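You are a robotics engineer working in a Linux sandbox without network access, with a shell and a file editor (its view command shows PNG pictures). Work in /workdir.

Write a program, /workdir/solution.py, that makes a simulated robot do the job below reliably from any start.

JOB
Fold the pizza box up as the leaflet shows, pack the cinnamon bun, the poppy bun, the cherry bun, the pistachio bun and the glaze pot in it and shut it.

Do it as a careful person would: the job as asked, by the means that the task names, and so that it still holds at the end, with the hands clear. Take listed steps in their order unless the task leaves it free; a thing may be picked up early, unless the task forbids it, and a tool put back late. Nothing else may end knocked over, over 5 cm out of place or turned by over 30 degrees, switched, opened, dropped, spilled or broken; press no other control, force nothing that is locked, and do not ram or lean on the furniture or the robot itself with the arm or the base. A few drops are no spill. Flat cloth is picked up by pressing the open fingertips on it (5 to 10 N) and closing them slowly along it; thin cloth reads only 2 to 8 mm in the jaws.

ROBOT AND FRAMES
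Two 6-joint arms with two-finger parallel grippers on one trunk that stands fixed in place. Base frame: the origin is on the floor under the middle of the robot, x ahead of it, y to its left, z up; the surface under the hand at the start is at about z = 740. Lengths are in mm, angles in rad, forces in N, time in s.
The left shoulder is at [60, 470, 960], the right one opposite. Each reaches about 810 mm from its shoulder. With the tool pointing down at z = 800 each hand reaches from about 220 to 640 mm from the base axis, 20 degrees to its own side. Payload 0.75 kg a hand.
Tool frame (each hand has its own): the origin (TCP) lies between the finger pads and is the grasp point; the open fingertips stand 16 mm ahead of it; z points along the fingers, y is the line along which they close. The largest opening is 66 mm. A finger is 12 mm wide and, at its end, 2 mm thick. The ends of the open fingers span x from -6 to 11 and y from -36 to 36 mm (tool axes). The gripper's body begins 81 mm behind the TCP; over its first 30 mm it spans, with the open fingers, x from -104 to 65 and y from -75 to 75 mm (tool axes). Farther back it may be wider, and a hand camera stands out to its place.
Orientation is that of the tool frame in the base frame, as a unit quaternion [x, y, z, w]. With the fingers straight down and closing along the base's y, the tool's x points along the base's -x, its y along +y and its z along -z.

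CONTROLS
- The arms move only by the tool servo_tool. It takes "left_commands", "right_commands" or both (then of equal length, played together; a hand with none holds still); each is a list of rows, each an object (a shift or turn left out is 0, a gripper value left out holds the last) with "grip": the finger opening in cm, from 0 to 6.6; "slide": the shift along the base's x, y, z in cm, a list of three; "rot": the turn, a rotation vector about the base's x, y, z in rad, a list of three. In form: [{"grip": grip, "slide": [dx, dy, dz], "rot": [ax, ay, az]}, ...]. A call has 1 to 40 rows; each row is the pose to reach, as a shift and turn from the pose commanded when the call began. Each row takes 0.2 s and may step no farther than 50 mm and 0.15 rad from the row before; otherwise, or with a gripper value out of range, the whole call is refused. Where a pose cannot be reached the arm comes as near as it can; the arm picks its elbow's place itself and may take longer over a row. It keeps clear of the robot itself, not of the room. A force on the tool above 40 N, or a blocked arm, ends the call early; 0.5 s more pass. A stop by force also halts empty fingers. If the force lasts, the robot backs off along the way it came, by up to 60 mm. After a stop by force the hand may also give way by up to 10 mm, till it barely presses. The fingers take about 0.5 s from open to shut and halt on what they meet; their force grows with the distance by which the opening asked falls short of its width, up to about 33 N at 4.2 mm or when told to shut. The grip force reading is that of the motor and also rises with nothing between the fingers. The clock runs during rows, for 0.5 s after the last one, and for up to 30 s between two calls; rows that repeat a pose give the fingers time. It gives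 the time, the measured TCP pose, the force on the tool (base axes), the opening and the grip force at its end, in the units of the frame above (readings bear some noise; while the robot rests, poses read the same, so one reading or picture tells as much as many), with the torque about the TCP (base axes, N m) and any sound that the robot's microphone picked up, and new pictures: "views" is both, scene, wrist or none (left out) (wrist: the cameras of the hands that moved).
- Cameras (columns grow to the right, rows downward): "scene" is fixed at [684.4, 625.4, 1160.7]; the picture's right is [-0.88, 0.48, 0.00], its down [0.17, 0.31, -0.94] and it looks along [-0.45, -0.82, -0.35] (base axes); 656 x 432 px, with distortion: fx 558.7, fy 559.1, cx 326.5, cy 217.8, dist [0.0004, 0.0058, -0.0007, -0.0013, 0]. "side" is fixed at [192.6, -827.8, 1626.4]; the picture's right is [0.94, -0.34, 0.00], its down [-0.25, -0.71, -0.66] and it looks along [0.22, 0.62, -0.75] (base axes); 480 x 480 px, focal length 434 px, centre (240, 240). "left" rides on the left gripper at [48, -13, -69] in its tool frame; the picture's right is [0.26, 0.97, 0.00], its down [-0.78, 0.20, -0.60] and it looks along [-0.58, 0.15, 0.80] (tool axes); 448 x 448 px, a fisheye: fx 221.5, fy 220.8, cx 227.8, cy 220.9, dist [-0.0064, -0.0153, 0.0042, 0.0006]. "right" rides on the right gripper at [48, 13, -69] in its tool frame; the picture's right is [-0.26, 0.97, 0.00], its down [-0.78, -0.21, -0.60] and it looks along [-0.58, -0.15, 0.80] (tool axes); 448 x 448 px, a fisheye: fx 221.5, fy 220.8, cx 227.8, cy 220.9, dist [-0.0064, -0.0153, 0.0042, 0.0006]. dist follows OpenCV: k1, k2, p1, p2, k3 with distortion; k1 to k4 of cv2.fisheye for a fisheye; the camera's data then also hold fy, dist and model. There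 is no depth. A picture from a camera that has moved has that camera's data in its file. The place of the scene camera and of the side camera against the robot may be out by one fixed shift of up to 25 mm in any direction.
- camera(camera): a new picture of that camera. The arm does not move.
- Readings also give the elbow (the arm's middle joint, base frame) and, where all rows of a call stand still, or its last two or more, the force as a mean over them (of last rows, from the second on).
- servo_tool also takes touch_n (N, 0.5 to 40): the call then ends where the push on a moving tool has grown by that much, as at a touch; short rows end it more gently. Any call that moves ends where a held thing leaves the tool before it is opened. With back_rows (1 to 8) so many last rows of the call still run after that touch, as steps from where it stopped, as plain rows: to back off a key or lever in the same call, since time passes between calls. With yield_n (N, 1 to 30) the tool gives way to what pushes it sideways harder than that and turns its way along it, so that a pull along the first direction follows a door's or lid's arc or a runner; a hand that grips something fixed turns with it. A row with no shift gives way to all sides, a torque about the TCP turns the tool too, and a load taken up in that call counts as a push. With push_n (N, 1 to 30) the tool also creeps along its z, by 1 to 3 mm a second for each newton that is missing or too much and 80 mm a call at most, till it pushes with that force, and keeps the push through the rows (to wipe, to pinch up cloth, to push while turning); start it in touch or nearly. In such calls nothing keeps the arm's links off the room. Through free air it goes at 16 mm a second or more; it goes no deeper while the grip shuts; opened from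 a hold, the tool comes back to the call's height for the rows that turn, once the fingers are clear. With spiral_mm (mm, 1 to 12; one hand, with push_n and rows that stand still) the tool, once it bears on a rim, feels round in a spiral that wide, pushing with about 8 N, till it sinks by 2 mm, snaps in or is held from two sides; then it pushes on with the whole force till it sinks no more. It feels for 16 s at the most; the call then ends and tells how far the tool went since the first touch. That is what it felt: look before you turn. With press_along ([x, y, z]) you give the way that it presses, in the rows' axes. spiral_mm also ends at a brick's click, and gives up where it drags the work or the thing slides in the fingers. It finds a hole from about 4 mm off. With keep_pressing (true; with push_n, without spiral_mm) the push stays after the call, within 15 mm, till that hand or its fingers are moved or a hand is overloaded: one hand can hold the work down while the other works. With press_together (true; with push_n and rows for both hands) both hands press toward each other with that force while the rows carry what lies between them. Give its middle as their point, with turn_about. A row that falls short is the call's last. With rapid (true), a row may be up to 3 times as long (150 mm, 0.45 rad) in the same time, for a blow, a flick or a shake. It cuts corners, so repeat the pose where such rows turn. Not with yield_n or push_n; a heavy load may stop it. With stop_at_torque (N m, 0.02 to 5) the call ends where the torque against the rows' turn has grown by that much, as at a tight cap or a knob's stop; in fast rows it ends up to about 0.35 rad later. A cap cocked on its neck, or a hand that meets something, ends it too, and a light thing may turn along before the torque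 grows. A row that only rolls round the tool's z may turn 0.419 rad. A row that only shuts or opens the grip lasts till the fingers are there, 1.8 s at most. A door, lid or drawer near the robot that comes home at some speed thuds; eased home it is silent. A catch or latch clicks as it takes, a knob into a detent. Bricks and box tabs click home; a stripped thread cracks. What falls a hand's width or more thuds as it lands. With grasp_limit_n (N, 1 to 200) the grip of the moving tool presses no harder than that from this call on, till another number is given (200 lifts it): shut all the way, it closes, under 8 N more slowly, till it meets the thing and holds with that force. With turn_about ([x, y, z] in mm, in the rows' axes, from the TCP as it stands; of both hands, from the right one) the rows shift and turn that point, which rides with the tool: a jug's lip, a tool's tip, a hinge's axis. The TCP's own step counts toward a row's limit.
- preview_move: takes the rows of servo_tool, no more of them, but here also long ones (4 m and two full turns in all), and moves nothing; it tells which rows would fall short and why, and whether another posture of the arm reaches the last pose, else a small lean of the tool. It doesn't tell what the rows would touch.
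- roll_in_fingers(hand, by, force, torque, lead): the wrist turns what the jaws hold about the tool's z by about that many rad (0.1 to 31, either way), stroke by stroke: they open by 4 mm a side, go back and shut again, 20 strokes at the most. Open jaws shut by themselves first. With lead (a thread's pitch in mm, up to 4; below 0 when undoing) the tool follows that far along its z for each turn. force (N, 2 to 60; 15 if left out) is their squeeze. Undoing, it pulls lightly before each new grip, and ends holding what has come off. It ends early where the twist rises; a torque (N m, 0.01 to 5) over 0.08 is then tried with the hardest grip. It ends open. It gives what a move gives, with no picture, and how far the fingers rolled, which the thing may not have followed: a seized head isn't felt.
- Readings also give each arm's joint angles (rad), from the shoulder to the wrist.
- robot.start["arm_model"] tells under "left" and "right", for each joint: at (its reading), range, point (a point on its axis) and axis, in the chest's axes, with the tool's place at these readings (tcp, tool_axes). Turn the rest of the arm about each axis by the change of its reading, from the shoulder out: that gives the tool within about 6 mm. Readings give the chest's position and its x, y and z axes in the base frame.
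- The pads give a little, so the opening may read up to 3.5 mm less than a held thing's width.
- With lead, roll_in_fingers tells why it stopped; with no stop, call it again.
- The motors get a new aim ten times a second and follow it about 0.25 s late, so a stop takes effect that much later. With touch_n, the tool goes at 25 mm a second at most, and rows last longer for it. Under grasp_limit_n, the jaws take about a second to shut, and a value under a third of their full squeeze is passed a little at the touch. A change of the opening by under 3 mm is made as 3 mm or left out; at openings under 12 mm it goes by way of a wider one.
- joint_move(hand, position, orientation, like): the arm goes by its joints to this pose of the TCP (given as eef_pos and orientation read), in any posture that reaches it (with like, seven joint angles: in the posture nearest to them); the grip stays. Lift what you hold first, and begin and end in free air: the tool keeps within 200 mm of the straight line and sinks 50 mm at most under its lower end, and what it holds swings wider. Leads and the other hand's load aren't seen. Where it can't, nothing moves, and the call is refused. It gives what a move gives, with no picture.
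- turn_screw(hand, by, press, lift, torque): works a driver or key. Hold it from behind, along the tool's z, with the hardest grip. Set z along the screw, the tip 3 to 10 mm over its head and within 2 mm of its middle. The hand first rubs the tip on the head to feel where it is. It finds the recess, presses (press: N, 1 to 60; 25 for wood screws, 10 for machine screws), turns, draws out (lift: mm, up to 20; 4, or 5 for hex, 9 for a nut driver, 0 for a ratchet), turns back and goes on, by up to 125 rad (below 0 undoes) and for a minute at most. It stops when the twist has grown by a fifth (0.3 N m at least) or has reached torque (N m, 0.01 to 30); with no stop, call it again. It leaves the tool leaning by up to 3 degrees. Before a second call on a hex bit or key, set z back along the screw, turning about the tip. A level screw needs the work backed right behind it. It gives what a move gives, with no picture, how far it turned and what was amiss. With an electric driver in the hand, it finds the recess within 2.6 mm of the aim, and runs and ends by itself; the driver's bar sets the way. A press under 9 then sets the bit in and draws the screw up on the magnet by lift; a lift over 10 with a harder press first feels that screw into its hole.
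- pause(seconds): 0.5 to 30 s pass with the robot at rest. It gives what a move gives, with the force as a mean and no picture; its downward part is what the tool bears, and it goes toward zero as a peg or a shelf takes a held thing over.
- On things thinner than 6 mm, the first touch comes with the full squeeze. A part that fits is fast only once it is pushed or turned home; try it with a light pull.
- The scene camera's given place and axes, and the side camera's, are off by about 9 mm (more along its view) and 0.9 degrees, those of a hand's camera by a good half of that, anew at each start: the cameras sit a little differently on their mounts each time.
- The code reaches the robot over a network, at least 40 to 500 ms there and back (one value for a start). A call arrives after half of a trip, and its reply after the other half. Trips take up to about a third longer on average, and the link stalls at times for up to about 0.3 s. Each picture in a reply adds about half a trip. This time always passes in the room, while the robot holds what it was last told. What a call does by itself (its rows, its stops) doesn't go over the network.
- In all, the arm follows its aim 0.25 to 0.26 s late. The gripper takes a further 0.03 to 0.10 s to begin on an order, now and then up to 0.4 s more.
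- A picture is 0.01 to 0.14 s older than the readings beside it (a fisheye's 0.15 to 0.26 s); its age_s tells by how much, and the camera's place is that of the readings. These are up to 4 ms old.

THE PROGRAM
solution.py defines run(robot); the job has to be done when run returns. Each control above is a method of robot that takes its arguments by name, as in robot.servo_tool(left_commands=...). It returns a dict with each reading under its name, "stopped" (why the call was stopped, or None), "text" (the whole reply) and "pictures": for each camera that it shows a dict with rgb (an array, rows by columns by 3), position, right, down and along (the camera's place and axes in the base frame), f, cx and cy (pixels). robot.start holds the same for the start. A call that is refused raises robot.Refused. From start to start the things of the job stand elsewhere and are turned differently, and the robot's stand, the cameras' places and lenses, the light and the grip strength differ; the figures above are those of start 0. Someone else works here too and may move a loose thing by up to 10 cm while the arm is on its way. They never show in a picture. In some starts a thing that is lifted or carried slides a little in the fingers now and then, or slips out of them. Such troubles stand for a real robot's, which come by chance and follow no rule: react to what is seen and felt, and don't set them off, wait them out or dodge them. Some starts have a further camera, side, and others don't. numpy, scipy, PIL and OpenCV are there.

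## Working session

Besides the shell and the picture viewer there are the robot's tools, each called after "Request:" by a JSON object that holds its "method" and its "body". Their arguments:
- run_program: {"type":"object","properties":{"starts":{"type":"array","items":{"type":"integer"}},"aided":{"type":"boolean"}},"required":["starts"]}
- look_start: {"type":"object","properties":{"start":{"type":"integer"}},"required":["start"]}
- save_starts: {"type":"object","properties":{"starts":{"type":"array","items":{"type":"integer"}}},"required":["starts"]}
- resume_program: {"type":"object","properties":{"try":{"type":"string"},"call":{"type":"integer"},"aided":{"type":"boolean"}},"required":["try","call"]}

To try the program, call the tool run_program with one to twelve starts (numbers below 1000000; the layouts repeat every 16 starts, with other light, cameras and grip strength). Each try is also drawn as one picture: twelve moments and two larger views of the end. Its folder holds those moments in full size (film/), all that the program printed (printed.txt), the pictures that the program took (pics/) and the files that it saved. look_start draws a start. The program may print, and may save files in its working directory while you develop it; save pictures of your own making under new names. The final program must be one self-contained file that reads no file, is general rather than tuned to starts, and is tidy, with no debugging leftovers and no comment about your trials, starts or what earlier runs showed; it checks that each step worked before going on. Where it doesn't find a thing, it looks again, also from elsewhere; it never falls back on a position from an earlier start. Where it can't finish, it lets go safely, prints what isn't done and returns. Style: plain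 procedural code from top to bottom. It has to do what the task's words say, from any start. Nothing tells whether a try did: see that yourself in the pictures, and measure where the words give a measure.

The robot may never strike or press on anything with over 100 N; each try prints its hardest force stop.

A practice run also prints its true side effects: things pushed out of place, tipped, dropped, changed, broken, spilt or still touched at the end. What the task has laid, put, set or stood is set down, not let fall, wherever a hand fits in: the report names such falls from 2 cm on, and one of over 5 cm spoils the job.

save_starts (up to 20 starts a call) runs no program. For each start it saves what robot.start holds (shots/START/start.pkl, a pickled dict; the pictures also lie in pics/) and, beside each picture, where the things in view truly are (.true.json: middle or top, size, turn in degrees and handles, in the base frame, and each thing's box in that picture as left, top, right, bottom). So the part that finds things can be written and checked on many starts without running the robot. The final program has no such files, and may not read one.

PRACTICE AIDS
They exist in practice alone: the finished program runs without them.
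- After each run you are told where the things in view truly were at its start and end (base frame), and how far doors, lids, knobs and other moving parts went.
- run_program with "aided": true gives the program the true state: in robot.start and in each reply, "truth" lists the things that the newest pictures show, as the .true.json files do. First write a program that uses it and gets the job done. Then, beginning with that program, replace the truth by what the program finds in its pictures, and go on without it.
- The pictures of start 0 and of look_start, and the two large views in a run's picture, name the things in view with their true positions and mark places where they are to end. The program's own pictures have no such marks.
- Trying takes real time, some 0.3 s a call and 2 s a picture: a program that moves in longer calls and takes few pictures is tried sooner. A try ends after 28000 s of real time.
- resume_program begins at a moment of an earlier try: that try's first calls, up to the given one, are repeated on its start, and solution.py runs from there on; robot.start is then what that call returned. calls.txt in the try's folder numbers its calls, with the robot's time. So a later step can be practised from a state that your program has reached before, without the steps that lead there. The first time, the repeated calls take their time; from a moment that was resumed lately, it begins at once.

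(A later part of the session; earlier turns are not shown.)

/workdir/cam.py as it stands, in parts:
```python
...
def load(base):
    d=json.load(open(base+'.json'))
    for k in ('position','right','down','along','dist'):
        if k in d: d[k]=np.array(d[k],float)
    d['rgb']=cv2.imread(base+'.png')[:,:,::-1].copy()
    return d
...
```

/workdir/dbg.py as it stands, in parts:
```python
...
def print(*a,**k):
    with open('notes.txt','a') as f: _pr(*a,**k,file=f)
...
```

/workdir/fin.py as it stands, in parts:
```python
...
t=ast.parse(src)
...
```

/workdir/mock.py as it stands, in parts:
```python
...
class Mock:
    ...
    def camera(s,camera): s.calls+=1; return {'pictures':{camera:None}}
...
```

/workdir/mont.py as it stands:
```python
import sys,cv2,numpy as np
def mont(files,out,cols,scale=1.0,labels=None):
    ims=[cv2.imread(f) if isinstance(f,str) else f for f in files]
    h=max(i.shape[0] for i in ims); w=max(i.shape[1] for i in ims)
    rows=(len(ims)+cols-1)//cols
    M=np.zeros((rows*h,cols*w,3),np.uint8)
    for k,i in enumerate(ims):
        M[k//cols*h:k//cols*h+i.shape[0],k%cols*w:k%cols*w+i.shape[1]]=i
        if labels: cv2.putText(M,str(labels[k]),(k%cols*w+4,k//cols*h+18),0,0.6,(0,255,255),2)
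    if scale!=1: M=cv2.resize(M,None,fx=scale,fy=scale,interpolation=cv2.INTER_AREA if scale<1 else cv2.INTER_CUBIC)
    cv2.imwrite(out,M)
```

View /workdir/tmp/a.png

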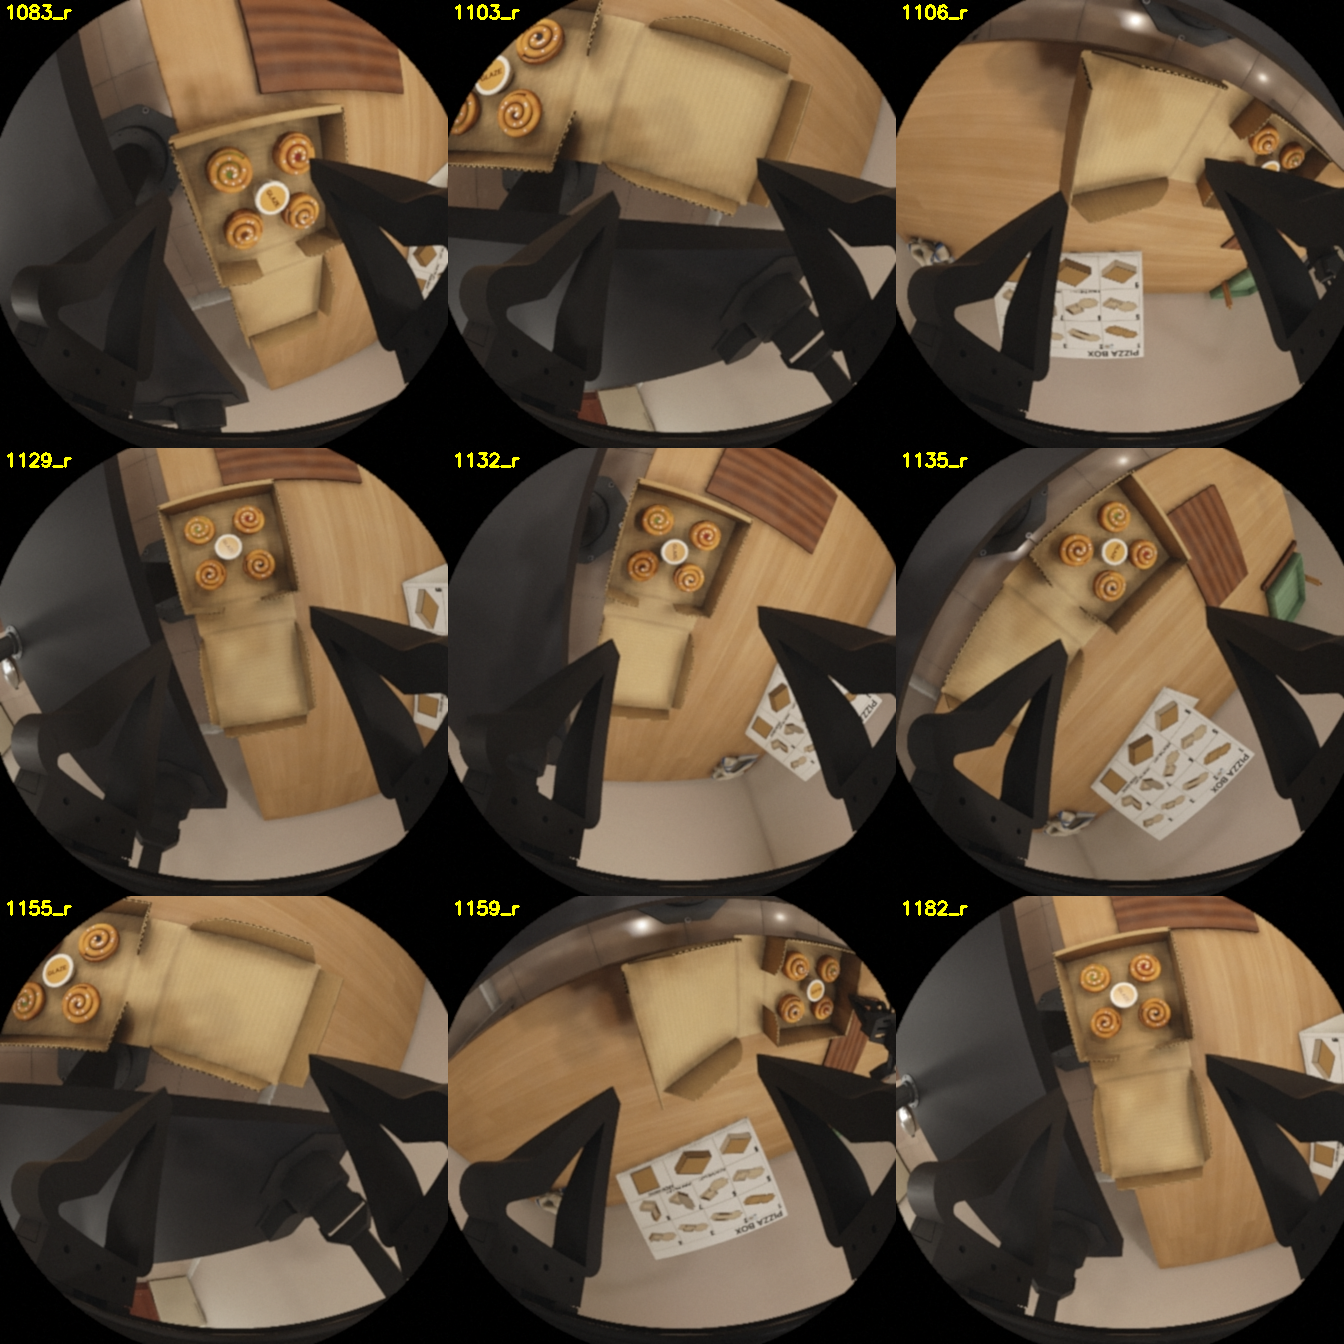

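```bash
cd /workdir && cp solution.py keep/sol104.py && cat > solution.py <<'E'
def run(robot):
    def show(o):
        print([(t['name'][10:], round(t['now'],1)) for t in o.get('truth',[]) if 'now' in t])
    print({k:v for k,v in robot.start.items() if k.endswith(('force','width','pos'))})
    for c in ('scene','side','right','left'):
        try: show(robot.camera(camera=c))
        except Exception as e: print(c,e)
E
for d in runs/09[5-9]* runs/10[0-3]*; do [ -f $d/notes.txt ] && echo $d $(tr -d '\n' < $d/notes.txt | grep -o -E "\|(l|r)be [0-9]+\([0-9]+\)|lift:[-0-9/]+|\|bw [-0-9]+\([-0-9]+\) l [-0-9]+\([-0-9]+\)" | tr '\n' ' '); done | cut -c1-200
```

```text
runs/095_start160
runs/096_start148
runs/097_start177 |lbe 84(85) |rbe 84(86) lift:0/12/84/86/84 |bw 19(0) l 0(-2)
runs/097_start178 |lbe 84(85) |rbe 85(86) lift:0/9/84/86/84 |bw 21(0) l 1(-2)
runs/097_start179 |lbe 84(85) |rbe 85(86) lift:0/10/83/86/84 |bw 20(0) l 1(-1)
runs/097_start180 |lbe 83(84) |rbe 84(86) lift:0/9/84/86/85 |bw 21(0) l -0(-2)
runs/097_start181 |lbe 84(85) |rbe 86(87) lift:0/11/84/86/86 |bw 20(0) l 1(-2)
runs/097_start190 |lbe 83(85) |rbe 84(87) lift:0/8/84/86/84 |bw 21(0) l 1(-1)
runs/098_start177
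runs/099_start198 |lbe 83(84) |rbe 86(87) lift:0/9/84/85/84 |bw 20(0) l 1(-2) |bw 72(47) l 16(37) |bw 64(47) l 19(37)
runs/099_start199 |lbe 84(85) |rbe 85(86) lift:0/9/84/85/84 |bw 21(0) l -0(-2)
runs/099_start200 |lbe 83(84) |rbe 83(85) lift:0/10/84/86/84 |bw 21(0) l -1(-2)
runs/099_start202 |lbe 84(84) |rbe 83(85) lift:0/10/84/85/87 |bw 21(0) l 0(-2)
runs/099_start204 |lbe 84(85) |rbe 84(86) lift:0/11/84/87/86 |bw 20(0) l 0(-2)
runs/099_start205 |lbe 83(84) |rbe 84(85) lift:0/8/84/86/84 |bw 22(0) l 0(-2)
runs/101_start198 lift:0/10/84/85/84 |bw 20(0) l 0(-2)
runs/102_start198 lift:0/9/84/85/84 |bw 20(0) l 0(-2) |bw 47(48) l 41(39)
runs/103_start198 lift:0/9/84/85/84 |bw 20(0) l 0(-2)
```

Request:
{"method": "resume_program", "body": {"try": "104_start2002", "call": 1032, "aided": true}}

```text
start 2002: the program ran to its end; ended at 2214 s after 4 calls; force stops 2, the hardest at 40 N; side effects: bun box front is still touched; bun box inner is still touched; bun box left dust is still touched; bun box flap is still touched; picture: runs/105_start2002/film.png
truly, at the start (base frame, mm): pizza box middle [433.0, -201.0, 741.0], turned 170.0 degrees; cinnamon bun middle [394.0, 164.0, 762.0]; pizza box inside top [433.0, -203.0, 743.0], turned 170.0 degrees; poppy bun middle [398.0, 254.0, 762.0]; cherry bun middle [484.0, 160.0, 762.0]; pistachio bun middle [488.0, 249.0, 762.0]; glaze pot middle [574.0, 156.0, 764.0], turned -93.0 degrees; pizza box right front ear middle [338.0, -60.0, 741.0], turned to -0.0 degrees (shut 90.0, open 0.0); pizza box right side middle [317.0, -181.0, 741.0], turned to 0.0 degrees (shut 90.0, open 0.0); dark serving board middle [486.0, 205.0, 745.0], turned -93.0 degrees; pizza box front wall middle [454.0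, -80.0, 741.0], turned to -0.0 degrees (shut 90.0, open 0.0); pizza box wall top middle [460.0, -50.0, 741.0], turned to -0.0 degrees (shut 90.0, open 0.0); pizza box inner wall middle [465.0, -21.0, 741.0], turned to -0.0 degrees (shut 90.0, open 0.0); pizza box right back ear middle [296.0, -302.0, 741.0], turned to 0.0 degrees (shut 90.0, open 0.0); pizza box left front ear middle [571.0, -101.0, 741.0], turned to -0.0 degrees (shut 90.0, open 0.0); pizza box back wall middle [412.0, -323.0, 741.0], turned to -0.0 degrees (shut 90.0, open 0.0)
truly, at the end (base frame, mm): pizza box middle [332.0, 1.0, 753.0], turned -179.0 degrees; cinnamon bun middle [290.0, -38.0, 772.0]; pizza box inside top [332.0, -1.0, 755.0], turned -179.0 degrees; poppy bun middle [373.0, -39.0, 772.0]; cherry bun middle [373.0, 44.0, 761.0]; pistachio bun middle [289.0, 44.0, 761.0]; glaze pot middle [331.0, 1.0, 770.0], turned -68.0 degrees; pizza box wall top middle [331.0, 100.0, 795.0], turned to 80.9 degrees (shut 90.0, open 0.0); pizza box inner wall middle [331.0, 94.0, 770.0], turned to 99.5 degrees (shut 90.0, open 0.0); pizza box front wall middle [331.0, 100.0, 768.0], turned to 90.5 degrees (shut 90.0, open 0.0); pizza box left lid wing middle [422.0, -129.0, 884.0], turned to 85.2 degrees (shut 90.0, open 0.0); pizza box lid middle [333.0, -150.0, 879.0], turned to 60.9 degrees (shut 90.0, open 0.0); pizza box lid flap middle [333.0, -135.0, 975.0], turned to 81.5 degrees (shut 90.0, open 0.0); pizza box left back ear middle [396.0, -91.0, 792.0], turned to 83.0 degrees (shut 90.0, open 0.0); pizza box left side middle [424.0, 5.0, 780.0], turned to 88.8 degrees (shut 90.0, open 0.0); pizza box right side middle [240.0, 3.0, 780.0], turned to 88.7 degrees (shut 90.0, open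 0.0)
truly, parts that move: pizza box right front ear turns from 90 (shut) to 0 (open) degrees: -0 at the start, -9.6 to 146.6 on the way, 90 at the end; pizza box right side turns from 90 (shut) to 0 (open) degrees: 0 at the start, 0 to 140.7 on the way, 88.7 at the end; pizza box front wall turns from 90 (shut) to 0 (open) degrees: -0 at the start, -0.1 to 90.8 on the way, 90.5 at the end; pizza box wall top turns from 90 (shut) to 0 (open) degrees: -0 at the start, -0 to 97.6 on the way, 80.9 at the end; pizza box inner wall turns from 90 (shut) to 0 (open) degrees: -0 at the start, -3.5 to 108.9 on the way, 99.5 at the end; pizza box right back ear turns from 90 (shut) to 0 (open) degrees: 0 at the start, -9.8 to 146.6 on the way, 76.4 at the end; pizza box left front ear turns from 90 (shut) to 0 (open) degrees: -0 at the start, -10.2 to 143.4 on the way, 90 at the end; pizza box back wall turns from 90 (shut) to 0 (open) degrees: -0 at the start, -0.4 to 0.2 on the way, 0 at the end
{'left_eef_pos': [331.2, 89.6, 795.2], 'left_force': [0.9, 0.6, 8.7], 'left_grip_width': 9.4, 'left_gripper_force': 32.8, 'right_eef_pos': [421.6, -111.6, 912.7], 'right_force': [-14.9, -20.4, -5.7], 'right_grip_width': 2.5, 'right_gripper_force': 11.0}
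[('wall top', 80.9), ('inner wall', 99.6), ('front wall', 90.5), ('left lid wing', 85.2), ('left front ear', 90.0), ('right front ear', 90.0), ('lid', 60.9), ('lid flap', 81.7), ('left back ear', 83.0)]
[('wall top', 80.9), ('inner wall', 99.5), ('front wall', 90.5), ('left lid wing', 85.2), ('left front ear', 90.0), ('right front ear', 90.0), ('lid', 60.9), ('lid flap', 81.6), ('left back ear', 83.0)]
[('wall top', 80.9), ('inner wall', 99.5), ('front wall', 90.5), ('left lid wing', 85.2), ('left front ear', 90.0), ('right front ear', 90.0), ('lid', 60.9), ('lid flap', 81.5), ('left back ear', 83.0)]
[('wall top', 80.9), ('inner wall', 99.5), ('front wall', 90.5), ('left lid wing', 85.2), ('lid', 60.9), ('lid flap', 81.5), ('left back ear', 83.0), ('left side', 88.8), ('right side', 88.7)]
```

```bash
cd /workdir && ls runs/105_start2002/pics && python3 -c "
from mont import mont
import glob
f=sorted(glob.glob('runs/105_start2002/pics/*.png'))[-4:]
mont(f,'tmp/a.png',2,1.3,[x.split('/')[-1][:9] for x in f])"
```

```text
1098_scene.json
1098_scene.png
1099_side.json
1099_side.png
1100_right.json
1100_right.png
1101_left.json
1101_left.png
```

View /workdir/tmp/a.png

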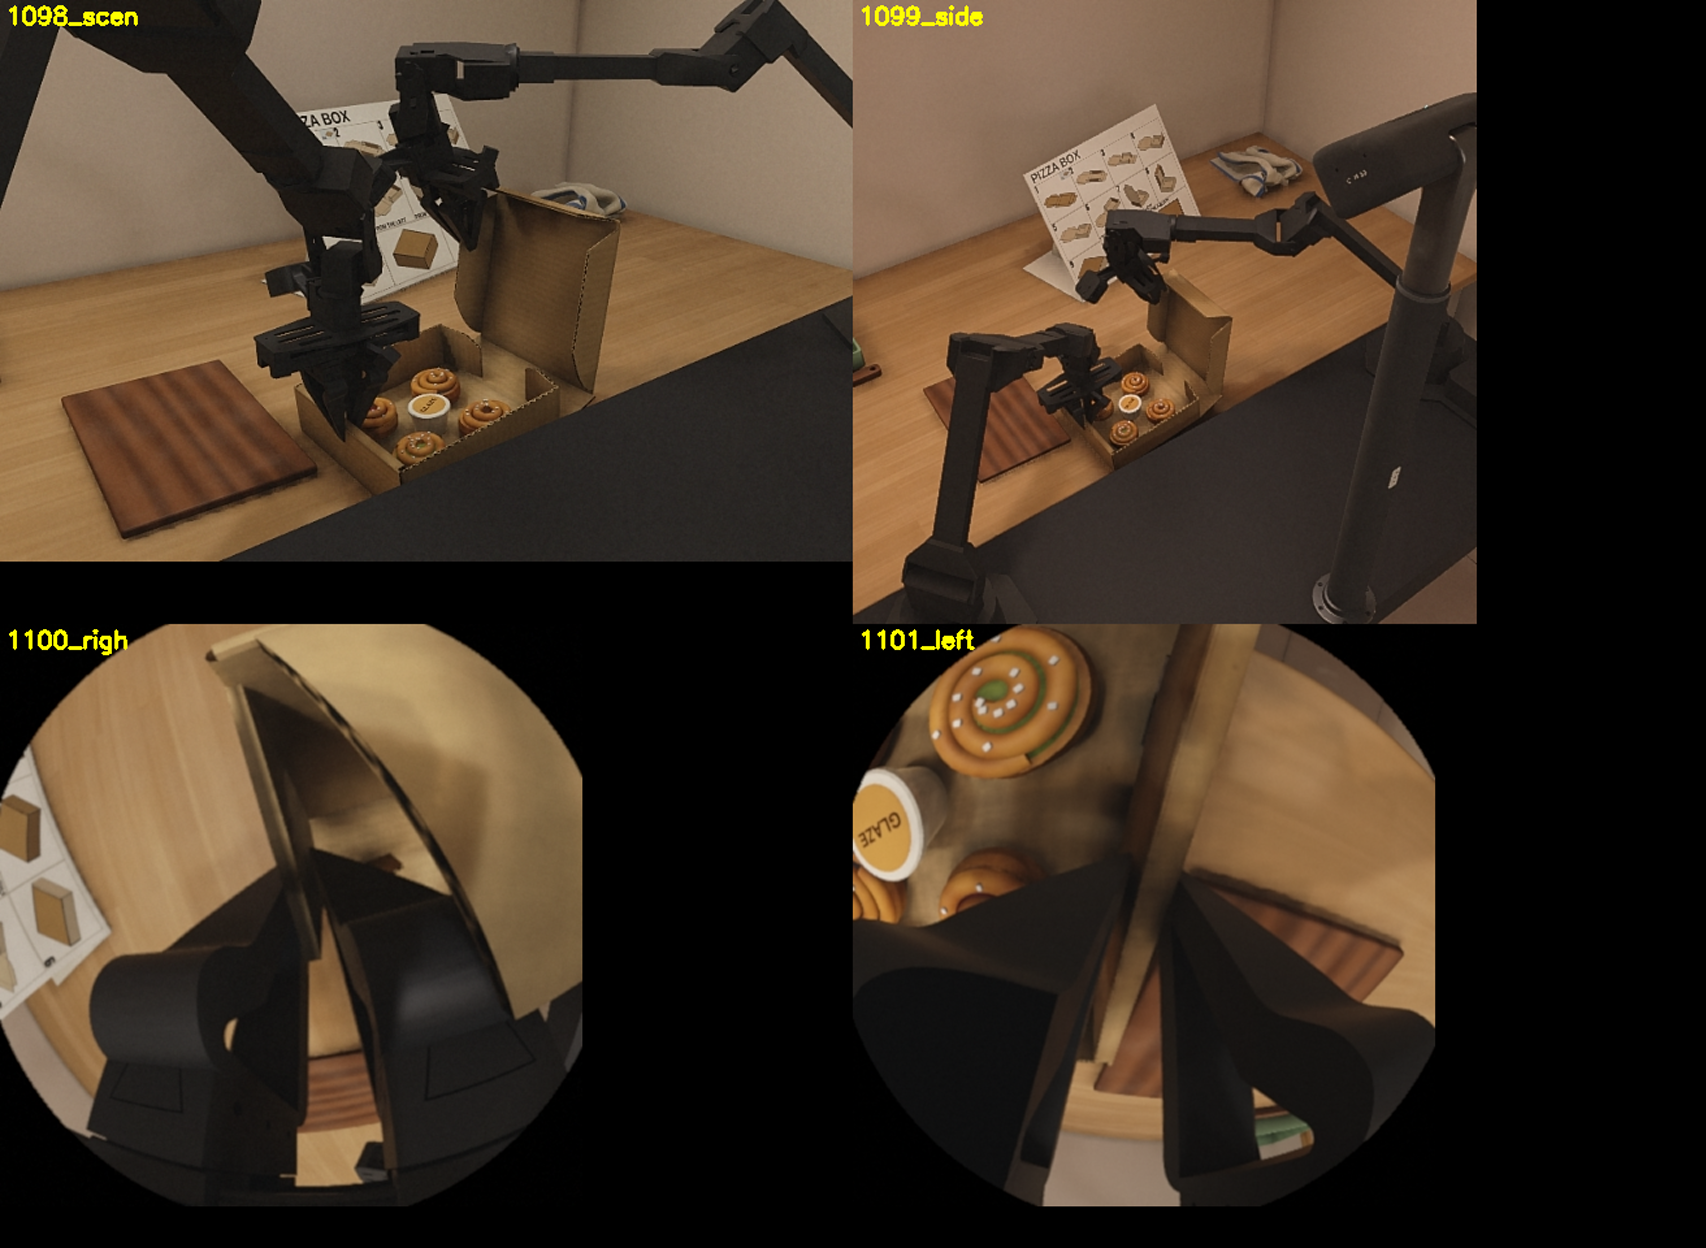

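```bash
cd /workdir && ls runs/104_start2002/pics/*right.png | sed 's/.*\///; s/_right.png//' | sort -n | tr '\n' ' '; echo; ls runs/104_start2002/pics/*left.png | sed 's/.*\///; s/_left.png//' | sort -n | tr '\n' ' '
```

```text
000 009 013 016 020 025 029 033 037 041 046 050 056 060 064 068 071 075 079 097 101 119 122 142 145 161 164 167 170 189 192 207 210 224 227 231 234 253 256 260 263 279 282 285 288 304 307 311 314 334 337 340 343 355 358 372 375 392 395 407 410 422 425 440 443 451 454 501 504 548 551 561 564 610 613 663 666 669 672 686 689 701 704 718 721 724 728 738 741 756 759 773 776 787 790 793 796 810 813 827 830 845 848 851 854 865 868 1000 1003 1027 1030 1041 1044 1074 1077 1080 1083 1103 1106 1129 1132 1135 1155 1159 1182 1185 1188 1206 1210 1233 1236 1239 1256 1259 1282 1285 1288 
000 460 464 468 471 474 477 480 483 486 490 493 497 570 574 577 580 583 587 590 594 597 600 603 606 872 875 878 881 884 887 891 894 897 900 903 906 909 912 915 918 923 938 942 960 963 977 980 993 996 1007 1010 1013 1016 1019 1022 1034 1037 1051 1070 
```

```bash
cd /workdir && python3 -c "
from mont import mont
f=['runs/104_start2002/pics/%s_right.png'%n for n in ('422','425','440','443','451','501','548','561','610','663','669','686','724','827','851','865')]
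mont(f,'tmp/a.png',4,0.9,[x.split('/')[-1][:6] for x in f])"
```

```text
(no output)
```

View /workdir/tmp/a.png

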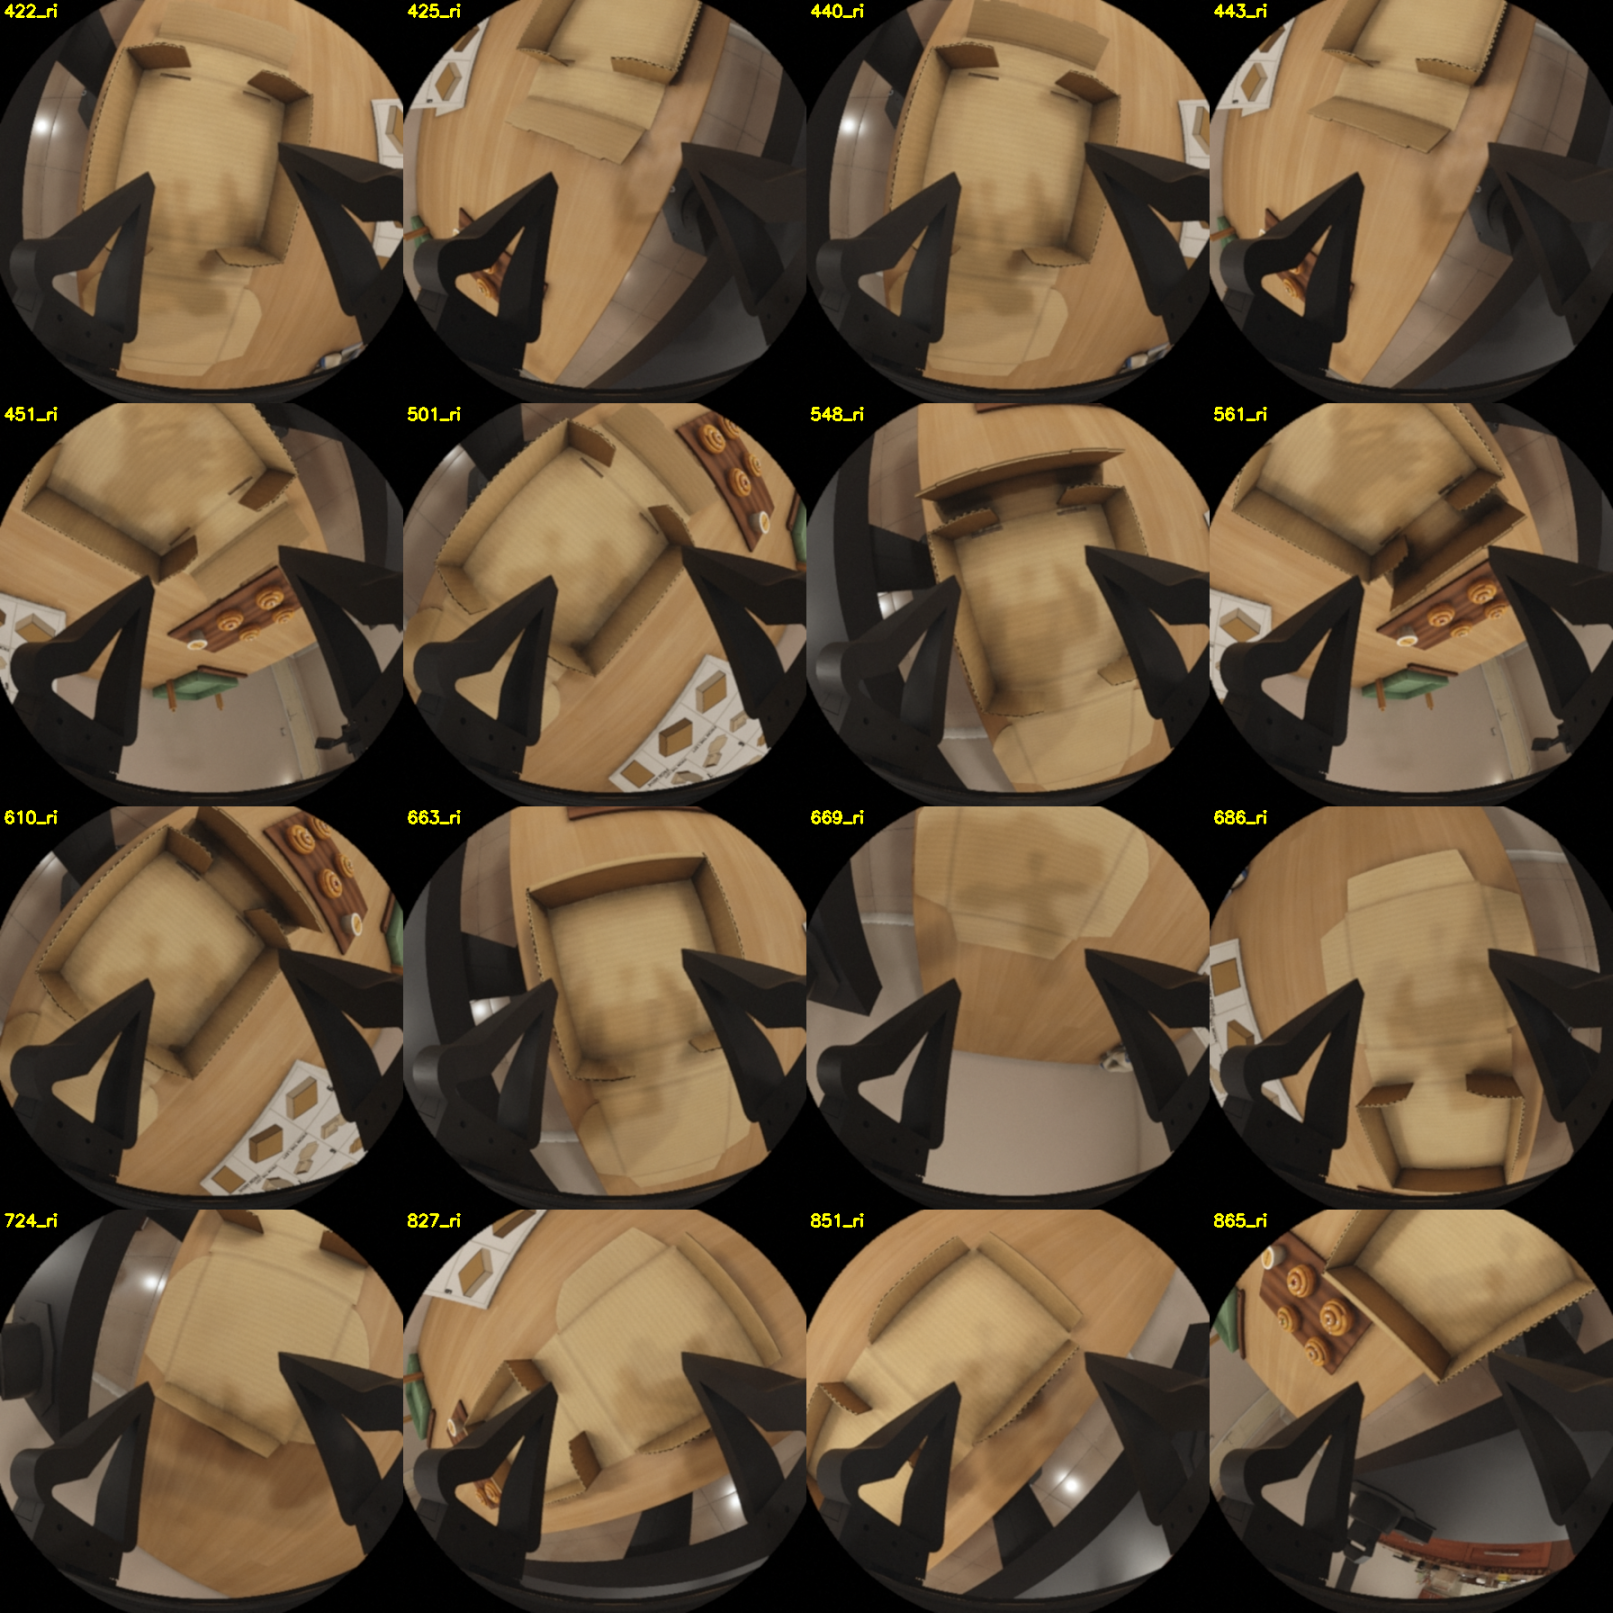

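```bash
cd /workdir && cat > tmp/map.py <<'E'
import sys,glob
d='runs/'+sys.argv[1]
calls=[l.split()[0] for l in open(d+'/calls.txt') if 'camera' in l]
f=sorted([x for x in glob.glob(d+'/pics/*.png') if not x.split('/')[-1].startswith('000')],key=lambda s:int(s.split('/')[-1].split('_')[0]))
print(len(calls),len(f))
for c,x in zip(calls,f):
    n=x.split('/')[-1]
    if n.split('_')[0] in sys.argv[2:]: print(n,c)
E
python3 tmp/map.py 104_start2002 392 407 501 548 610 663 865; cat > solution.py <<'E'
def run(robot):
    for c in ('side',):
        print([(t['name'][10:], round(t['now'],1)) for t in robot.camera(camera=c)['truth'] if 'now' in t])
E
```

```text
195 195
392_right.png 348
407_right.png 362
501_right.png 452
548_right.png 497
610_right.png 557
663_right.png 608
865_right.png 805
```

Request:
{"method": "resume_program", "body": {"try": "104_start2002", "call": 452, "aided": true}}

```text
start 2002: the program ran to its end; ended at 1036 s after 1 calls; force stops 1, the hardest at 40 N; side effects: none; picture: runs/106_start2002/film.png
truly, at the start (base frame, mm): pizza box middle [433.0, -201.0, 741.0], turned 170.0 degrees; cinnamon bun middle [394.0, 164.0, 762.0]; pizza box inside top [433.0, -203.0, 743.0], turned 170.0 degrees; poppy bun middle [398.0, 254.0, 762.0]; cherry bun middle [484.0, 160.0, 762.0]; pistachio bun middle [488.0, 249.0, 762.0]; glaze pot middle [574.0, 156.0, 764.0], turned -93.0 degrees; pizza box right front ear middle [338.0, -60.0, 741.0], turned to -0.0 degrees (shut 90.0, open 0.0); pizza box right side middle [317.0, -181.0, 741.0], turned to 0.0 degrees (shut 90.0, open 0.0); dark serving board middle [486.0, 205.0, 745.0], turned -93.0 degrees; pizza box front wall middle [454.0, -80.0, 741.0], turned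 to -0.0 degrees (shut 90.0, open 0.0); pizza box wall top middle [460.0, -50.0, 741.0], turned to -0.0 degrees (shut 90.0, open 0.0); pizza box inner wall middle [465.0, -21.0, 741.0], turned to -0.0 degrees (shut 90.0, open 0.0); pizza box right back ear middle [296.0, -302.0, 741.0], turned to 0.0 degrees (shut 90.0, open 0.0); pizza box left front ear middle [571.0, -101.0, 741.0], turned to -0.0 degrees (shut 90.0, open 0.0); pizza box back wall middle [412.0, -323.0, 741.0], turned to -0.0 degrees (shut 90.0, open 0.0)
truly, at the end (base frame, mm): pizza box middle [370.0, -128.0, 742.0], turned -180.0 degrees; cinnamon bun middle [394.0, 164.0, 762.0]; pizza box inside top [370.0, -130.0, 743.0], turned -180.0 degrees; poppy bun middle [398.0, 254.0, 762.0]; cherry bun middle [484.0, 160.0, 762.0]; pistachio bun middle [488.0, 249.0, 762.0]; glaze pot middle [574.0, 156.0, 764.0], turned -93.0 degrees; pizza box left side middle [464.0, -128.0, 768.0], turned to 83.4 degrees (shut 90.0, open 0.0); pizza box left back ear middle [436.0, -224.0, 771.0], turned to 83.5 degrees (shut 90.0, open 0.0); pizza box right side middle [272.0, -129.0, 767.0], turned to 75.5 degrees (shut 90.0, open 0.0); pizza box right back ear middle [300.0, -229.0, 774.0], turned to 76.9 degrees (shut 90.0, open 0.0); pizza box left front ear middle [435.0, -31.0, 771.0], turned to 83.1 degrees (shut 90.0, open 0.0); pizza box right front ear middle [299.0, -33.0, 774.0], turned to 85.0 degrees (shut 90.0, open 0.0); pizza box back wall middle [370.0, -252.0, 742.0], turned to -0.2 degrees (shut 90.0, open 0.0); pizza box front wall middle [369.0, -5.0, 742.0], turned to 0.2 degrees (shut 90.0, open 0.0); pizza box inner wall middle [369.0, 39.0, 769.0], turned to 1.3 degrees (shut 90.0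, open 0.0)
truly, parts that move: pizza box right front ear turns from 90 (shut) to 0 (open) degrees: -0 at the start, -9.6 to 146.6 on the way, 85 at the end; pizza box right side turns from 90 (shut) to 0 (open) degrees: 0 at the start, 0 to 140.7 on the way, 75.5 at the end; pizza box front wall turns from 90 (shut) to 0 (open) degrees: -0 at the start, -0.1 to 0.4 on the way, 0.2 at the end; pizza box wall top turns from 90 (shut) to 0 (open) degrees: -0 at the start, -0 to 96.2 on the way, 55.5 at the end; pizza box inner wall turns from 90 (shut) to 0 (open) degrees: -0 at the start, -1.4 to 14.7 on the way, 1.3 at the end; pizza box right back ear turns from 90 (shut) to 0 (open) degrees: 0 at the start, -9.8 to 146.6 on the way, 76.9 at the end; pizza box left front ear turns from 90 (shut) to 0 (open) degrees: -0 at the start, -10.2 to 143.4 on the way, 83.1 at the end; pizza box back wall turns from 90 (shut) to 0 (open) degrees: -0 at the start, -0.3 to 0.2 on the way, -0.2 at the end
[('left side', 83.4), ('left back ear', 83.5), ('right side', 75.5), ('right back ear', 76.9), ('left front ear', 83.1), ('right front ear', 85.0), ('back wall', -0.2), ('front wall', 0.2), ('inner wall', 1.3)]
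```

```bash
cd /workdir && ls runs/104_start2004/pics/*.png | sed 's/.*\///; s/_\(.\).*png/\1/' | sort -n | awk '$1+0>800' | tr '\n' ' '; python3 tmp/map.py 104_start2004 $(seq 880 1140)  | tr '\n' ';'
```

```text
803r 806r 816r 819r 823l 826l 829l 832l 835l 839l 842l 845l 848l 852r 856l 859l 862l 867l 882l 888l 907l 910l 930l 936l 958l 962r 965r 969l 973r 976r 980l 983l 987r 990r 994l 997l 1001r 1006l 1009l 1012l 1015l 1033l 1037r 1040r 1044l 1048r 1051r 1055l 1058l 1063r 1066r 1070l 1073l 1077r 1081l 1084l 1087l 1093l 1111l 1117l 1137l 1144l 1165l 1169r 1172r 1175r 1178r 1197r 1200r 1223r 1226r 1229r 186 186;882_left.png 819;888_left.png 824;907_left.png 843;910_left.png 846;930_left.png 866;936_left.png 872;958_left.png 893;962_right.png 897;965_right.png 900;969_left.png 904;973_right.png 908;976_right.png 911;980_left.png 915;983_left.png 918;987_right.png 922;990_right.png 925;994_left.png 929;997_left.png 932;1001_right.png 936;1006_left.png 940;1009_left.png 943;1012_left.png 946;1015_left.png 949;1033_left.png 967;1037_right.png 971;1040_right.png 974;1044_left.png 978;1048_right.png 982;1051_right.png 985;1055_left.png 989;1058_left.png 992;1063_right.png 996;1066_right.png 999;1070_left.png 1003;1073_left.png 1006;1077_right.png 1010;1081_left.png 1014;1084_left.png 1017;1087_left.png 1020;1093_left.png 1026;1111_left.png 1044;1117_left.png 1050;1137_left.png 1069;
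```

```bash
cd /workdir && sed -n '846,893p;949,967p' runs/104_start2004/calls.txt | awk '{printf "%s:%s%s ", $1,$2,substr($4,1,1)}'; python3 -c "
from mont import mont
f=['runs/104_start2004/pics/%s_left.png'%n for n in ('910','936','958','1015','1033','1093')]
mont(f,'tmp/a.png',3,1.0,[x.split('/')[-1][:6] for x in f])"; grep -o "w[0-9.]* g[0-9.]*" runs/099_start*/notes.txt | grep "w4" | awk -F: '{printf "%s; ", $2}'
```

```text
846:1954.4c 847:1955.9s 848:1957.0s 849:1958.2s 850:1959.3s 851:1960.4s 852:1963.1s 853:1969.5s 854:1970.7s 855:1971.8s 856:1973.3s 857:1974.5s 858:1975.6s 859:1976.8s 860:1977.9s 861:1979.2s 862:1981.0s 863:1982.5s 864:1983.7s 865:1985.0p 866:1985.2c 867:1990.8s 868:1991.9s 869:1993.1s 870:1994.2s 871:1995.5p 872:1995.8c 873:1997.2s 874:1998.4s 875:1999.5s 876:2000.7s 877:2001.8s 878:2002.9s 879:2006.7s 880:2011.4s 881:2012.5s 882:2013.7s 883:2014.8s 884:2016.3s 885:2017.5s 886:2018.7s 887:2019.8s 888:2021.2s 889:2022.9s 890:2024.5s 891:2025.6s 892:2026.9p 893:2027.2c 949:2156.4c 950:2157.9s 951:2159.1s 952:2160.2s 953:2164.1s 954:2167.5s 955:2168.6s 956:2169.8s 957:2170.9s 958:2172.4s 959:2173.6s 960:2174.8s 961:2175.9s 962:2177.2s 963:2179.0s 964:2180.5s 965:2181.7s 966:2183.0p 967:2183.2c w43.3 g0.9; w43.3 g0.5; w43.3 g0.0; w43.3 g0.4; w43.3 g0.2; w41.8 g6.7; w43.2 g0.6; w43.2 g0.5; w43.2 g0.1; w43.2 g0.4; w43.2 g0.6; w43.2 g0.3; w43.2 g0.1; w41.8 g7.6; w42.9 g0.2; w43.2 g0.5; w43.2 g0.2; w43.2 g0.1; w43.0 g0.4; w43.2 g0.3; w43.2 g0.8; w43.0 g0.9; w42.1 g7.5; w43.2 g1.0; w43.2 g0.4; w43.2 g0.8; w43.2 g0.3; w43.1 g0.6; w42.9 g0.3; w43.1 g0.3; w43.1 g0.2; 
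```

View /workdir/tmp/a.png

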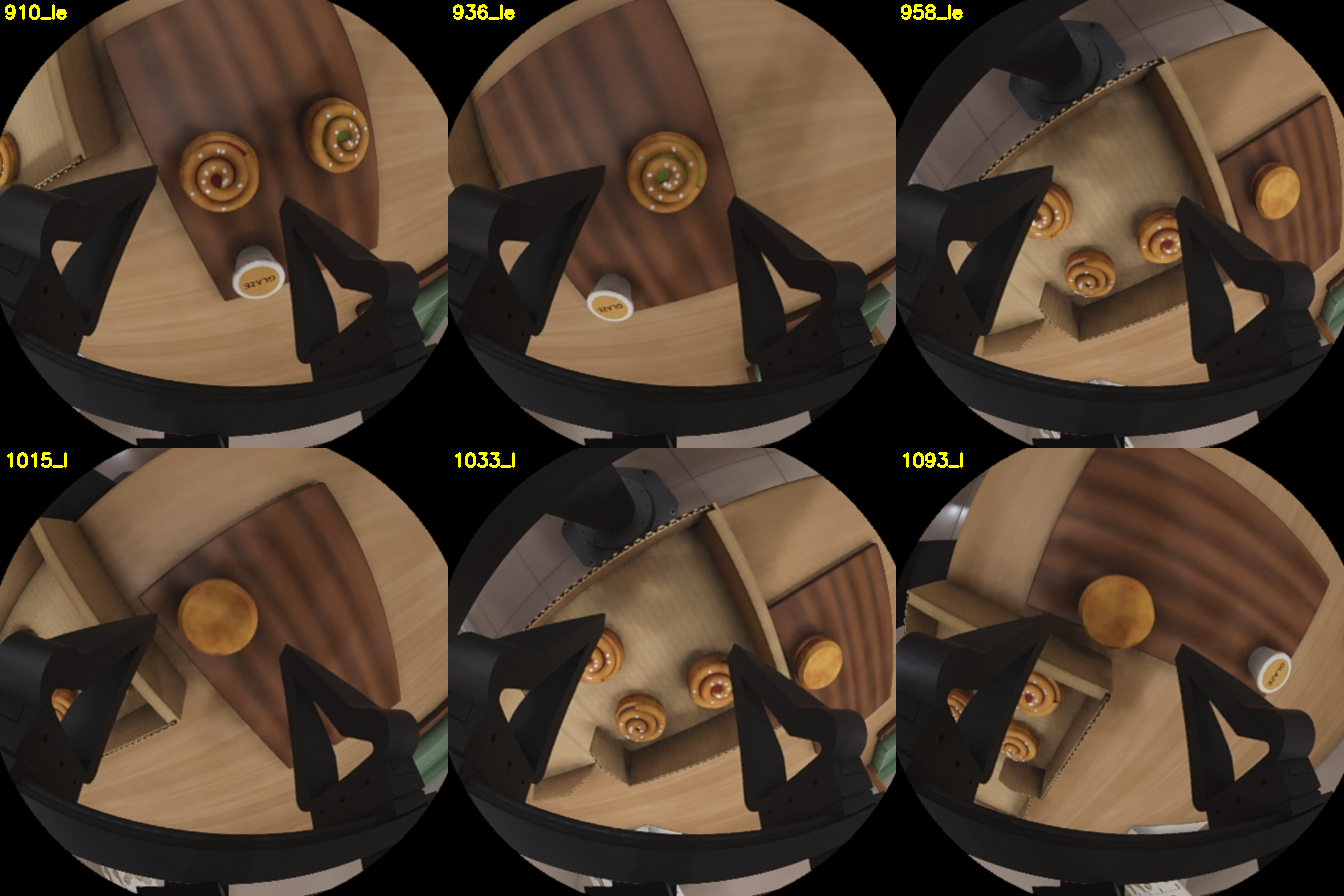

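```bash
cd /workdir && for d in runs/*/; do if grep -q "grasp_limit_n=200 if soft\|def carry\|def bun" $d/solution.py 2>/dev/null; then echo -n "$(basename $d) "; fi; done | cut -c1-400; echo; grep -l -E "\bw(4[4-9]|5[0-9])\.[0-9] g" runs/*/notes.txt runs/*/printed.txt 2>/dev/null | head -20; python3 - <<'E'
import json,glob
f=glob.glob('shots/0/pics/*scene.true.json')+glob.glob('shots/0/*scene.true.json')
for t in json.load(open(f[0])) if f else []:
    if 'bun' in str(t.get('name','')) or 'pot' in str(t.get('name','')): print(t)
E
```

```text
053_start3 054_start3 055_start3 056_start3 057_start3 058_start3 059_start13 059_start6 060_start13 061_start13 062_start13 063_start13 063_start22 063_start3 064_start13 065_start16 065_start17 065_start18 065_start20 065_start26 065_start38 066_start18 067_start18 068_start18 069_start18 070_start19 070_start21 070_start24 070_start27 071_start24 072_start19 073_start19 074_start101 074_start10

runs/067_start18/notes.txt
runs/070_start19/notes.txt
runs/075_start101/notes.txt
runs/075_start97/notes.txt
runs/077_start102/notes.txt
runs/077_start104/notes.txt
runs/077_start106/notes.txt
runs/077_start110/notes.txt
runs/078_start103/notes.txt
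runs/078_start112/notes.txt
runs/078_start117/notes.txt
runs/078_start99/notes.txt
runs/079_start105/notes.txt
runs/079_start108/notes.txt
runs/079_start109/notes.txt
runs/079_start111/notes.txt
runs/079_start112/notes.txt
runs/080_start114/notes.txt
runs/080_start130/notes.txt
runs/080_start132/notes.txtTraceback (most recent call last):
  File "<stdin>", line 4, in <module>
AttributeError: 'str' object has no attribute 'get'
```

```bash
cd /workdir && for r in 053 054 055 056 057 058; do echo "== $r"; grep -n -E "grasp_limit_n" runs/${r}_start3/solution.py | tail -2 | cut -c1-170; tr -d '\n' < runs/${r}_start3/notes.txt | cut -c1-700; echo; done; python3 -c "
import json,glob
f=sorted(glob.glob('shots/*/pics/*scene.true.json'))[0]
d=json.load(open(f)); d=d[[k for k in d if isinstance(d[k],list)][0]]
for t in d:
    if 'cinn' in t['name'] or 'pot' in t['name']: print(t)"
```

```text
== 053
679:            + [flap_step(hold, 0, -3.4, 37, 0, 0, 5)] * 2}, grasp_limit_n=20)
695:    follow({"right": path[:1] * 4 + path}, grasp_limit_n=200); tr('lift')

== 054
695:    follow({"right": path[:1] * 4 + path}, grasp_limit_n=200); tr('lift')
822:            follow({h:[step(tip,R,w)]*5},grasp_limit_n=lim); print('%.1f/%.1f'%(arm['width'],NOW['reply']['left_gripper_force']),end=' ')

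== 055
678:            + [flap_step(hold, 0, -3.4, 37, 0, 0, 5)] * 2}, grasp_limit_n=20)
694:    follow({"right": path[:1] * 4 + path}, grasp_limit_n=200); tr('lift')

== 056
678:            + [flap_step(hold, 0, -3.4, 37, 0, 0, 5)] * 2}, grasp_limit_n=200)
695:    follow({"right": path[:1] * 4 + path}, grasp_limit_n=200); lidnote('lift')

== 057
678:            + [flap_step(hold, 0, -3.4, 37, 0, 0, 5)] * 2}, grasp_limit_n=200)
696:    follow({"right": path[:1] * 7 + path}, grasp_limit_n=8); lidnote('lift')

== 058
678:            + [flap_step(hold, 0, -3.4, 37, 0, 0, 5)] * 2}, grasp_limit_n=200)
696:    follow({"right": path[:1] * 7 + path}, grasp_limit_n=8); lidnote('lift')

{'name': 'cinnamon bun', 'centre': [328.0, 72.0, 762.0], 'corners': [[307.0, 55.0, 761.0], [345.0, 50.0, 761.0], [350.0, 88.0, 761.0], [312.0, 93.0, 761.0]], 'top_z': 778.0, 'box': [336, 290, 377, 322]}
{'name': 'glaze pot', 'centre': [495.0, 140.0, 764.0], 'size': [43.0, 43.0, 29.0], 'yaw': -68.0, 'tilt': 0, 'foot_top_z': [750.0, 779.0], 'box': [244, 347, 283, 389]}bash: runs/053_start3/notes.txt: No such file or directory
bash: runs/054_start3/notes.txt: No such file or directory
bash: runs/055_start3/notes.txt: No such file or directory
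bash: runs/056_start3/notes.txt: No such file or directory
bash: runs/057_start3/notes.txt: No such file or directory
bash: runs/058_start3/notes.txt: No such file or directory
```

```bash
cd /workdir && for r in 053 054 055; do echo "== $r"; tr -d '\n' < runs/${r}_start3/printed.txt | cut -c1-900; echo; done; sed -n '812,832p' runs/054_start3/solution.py | cut -c1-220; python3 res.py 099_start198 pack; cat res.py
```

```text
== 053
box 400,-68 y179 t=1182[ 438.1 -108.9  743. ] 0.088 right -0.30 8.9 7.0 w14.8 g3.7 w11.5  r e -0,-1,-2 F -2,-1,3 w 11.5 |[400.9 -29.  743. ] 0.096 left -0.15 7.0 6.5 w12.6 g2.8 w7.0  l e -4,0,-3 F -10,15,6 w 7.3 |[ 360.1 -107.1  743. ] 0.091 right 0.15 6.8 8.6 w12.9 g3.2 w10.4  r e -2,-0,-2 F 2,1,4 w 10.4 |[439.9 -30.9 743. ] 0.047 left -0.42 7.0 6.5 w11.5 g4.4 w11.2  l e -2,1,-3 F -9,11,7 w 11.2 |[361.9 -29.1 743. ] 0.067 left 0.00 7.3 7.0 w12.9 g3.4 w10.4  l e -1,1,-2 F 2,-4,4 w 10.4 |[400. -69. 743.] 0.044 left -0.42 7.0 6.3 w40.6 g4.9 w40.6  l e 0,3,-4 F 0,-1,5 w 40.6 |

== 054
box 400,-68 y179 t=1182[z762 top778 d54,54]  57.1/0.2 52.9/0.4 51.2/0.1 [z779 top795 d54,54]  48.2/0.8 [z781 top797 d54,53]  [z762 top778 d54,54]  [z762 top778 d54,54]  57.1/0.1 52.9/0.6 48.2/0.0 45.4/0.6 [z778 top795 d54,54]  45.4/0.4 [z779 top796 d54,53]  [z762 top779 d54,54]  [z762 top778 d54,54]  57.1/0.1 52.9/0.0 48.2/0.6 46.8/0.5 42.3/0.8 39.8/0.8 [z780 top797 d54,53]  39.5/0.7 [z782 top799 d54,53]  [z762 top778 d54,54]  [z762 top778 d54,54]  32.5/1.0 [z778 top795 d55,53]  21.8/1.6 [z780 top797 d56,53]  [z762 top778 d52,55]  

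== 055
box 404,-64 y178 t=1378lift t=1402  box 404,-63,743 y178 wt=83 lf=86 iw=97 fw=90 rfe=90 l=15 rlw=95 llw=97 let go t=1412  box 404,-63,741 y178 rs=89 ls=89 lf=90 under t=1420  box 404,-63,741 y178 wt=84 110 t=1426  box 404,-63,741 y178 l=19  r e -3,-2,-1 F -9,-9,-2 w 0.0 |120 t=1432  box 407,-38,741 y180 l=21 iw=95  r e -1,-1,0 F -10,-10,-1 w 0.0 |130 t=1434  box 407,-38,741 y180 l=32  r e -1,-2,-0 F -10,-11,2 w 0.0 |140 t=1435  box 407,-38,741 y180 l=43  r e -1,-1,0 F -10,-11,0 w 0.0 |150 t=1437  box 407,-38,741 y180 l=54  r e -0,-1,-1 F -10,-13,1 w 0.0 |160 t=1438  box 407,-38,741 y180 l=66  r e 2,-1,5 F -12,-17,7 w 0.0 |170 t=1440  box 409,-35,741 y180 l=75  r e 8,4,32 F -14,-23,26 w 0.0 |180 t=1442  box 415,-27,741 y180 lf=91 wt=90 iw=89 fw=89  r e 8,4,32 F -10,-16,32 w 0.0 |press t=1443  box 415,-27,741 y180 wt=92 iw=87 off t=1453  box 415,-26,742 y180 lf=90 wt=95 l=58 fw=90 iw=84  t

def park(h): travel(h,np.array([330,330 if h=='left' else -330,TABLE+200]),tool_axes(-UP,(0,1,0)))
def shape(k):
    tr_quiet(); t=TR[k]; c=np.array(t['corners']); print('[z%.0f top%.0f d%.0f,%.0f]'%(t['centre'][2],t['top_z'],np.linalg.norm(c[0]-c[2]),np.linalg.norm(c[1]-c[3])),{a:b for a,b in t.items() if a not in('name','centre',
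def run(robot):
    begin(robot); usecal(3); resync(); snap('left'); snap('scene'); snap('right'); locate_box(); where(); true_things()
    park('right'); h='left'; arm=ARM[h]
    for i,k,ws,lim in ((0,'cinnamon bun',(57,53,50),200),(1,'poppy bun',(57,53,50,47),200),(2,'cherry bun',(57,53,50,47,44,41),200),(3,'pistachio bun',(0,),2)):
        tip,R=round_grasp(THINGS[i]['foot'],BUN,0.8,0)
        travel(h,tip+50*UP,R,OPEN,TABLE+90); settle(h); snap('left'); shape(k); move(h,tip,speed=60)
        for w in ws:
            follow({h:[step(tip,R,w)]*5},grasp_limit_n=lim); print('%.1f/%.1f'%(arm['width'],NOW['reply']['left_gripper_force']),end=' ')
        move(h,tip+15*UP,speed=70); shape(k); wait(6); print('%.1f/%.1f'%(arm['width'],NOW['reply']['left_gripper_force']),end=' '); shape(k)
        move(h,tip,speed=30); follow({h:[step(tip,R,OPEN)]*4}); move(h,tip+60*UP); wait(3); shape(k); snap('left'); print()
    park(h); snap('scene')
{'raise_sides': 56, 'turn_ears_in': 270, 'roll_front': 375, 'roll': 487, 'raise_lid_flaps': 627, 'pack': 892, 'close_box': 1180, 'end': 1285}
# res.py run tag : prints call number, writes tmp/blob.py
import sys,glob,pickle,base64
cp=pickle.load(open(sorted(glob.glob('runs/%s*/cp.pkl'%sys.argv[1]))[0],'rb'))
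print({k:v[0] for k,v in cp.items()})
open('tmp/blob.py','w').write('BLOB=%r\n'%base64.b64encode(cp[sys.argv[2]][1]).decode())
```

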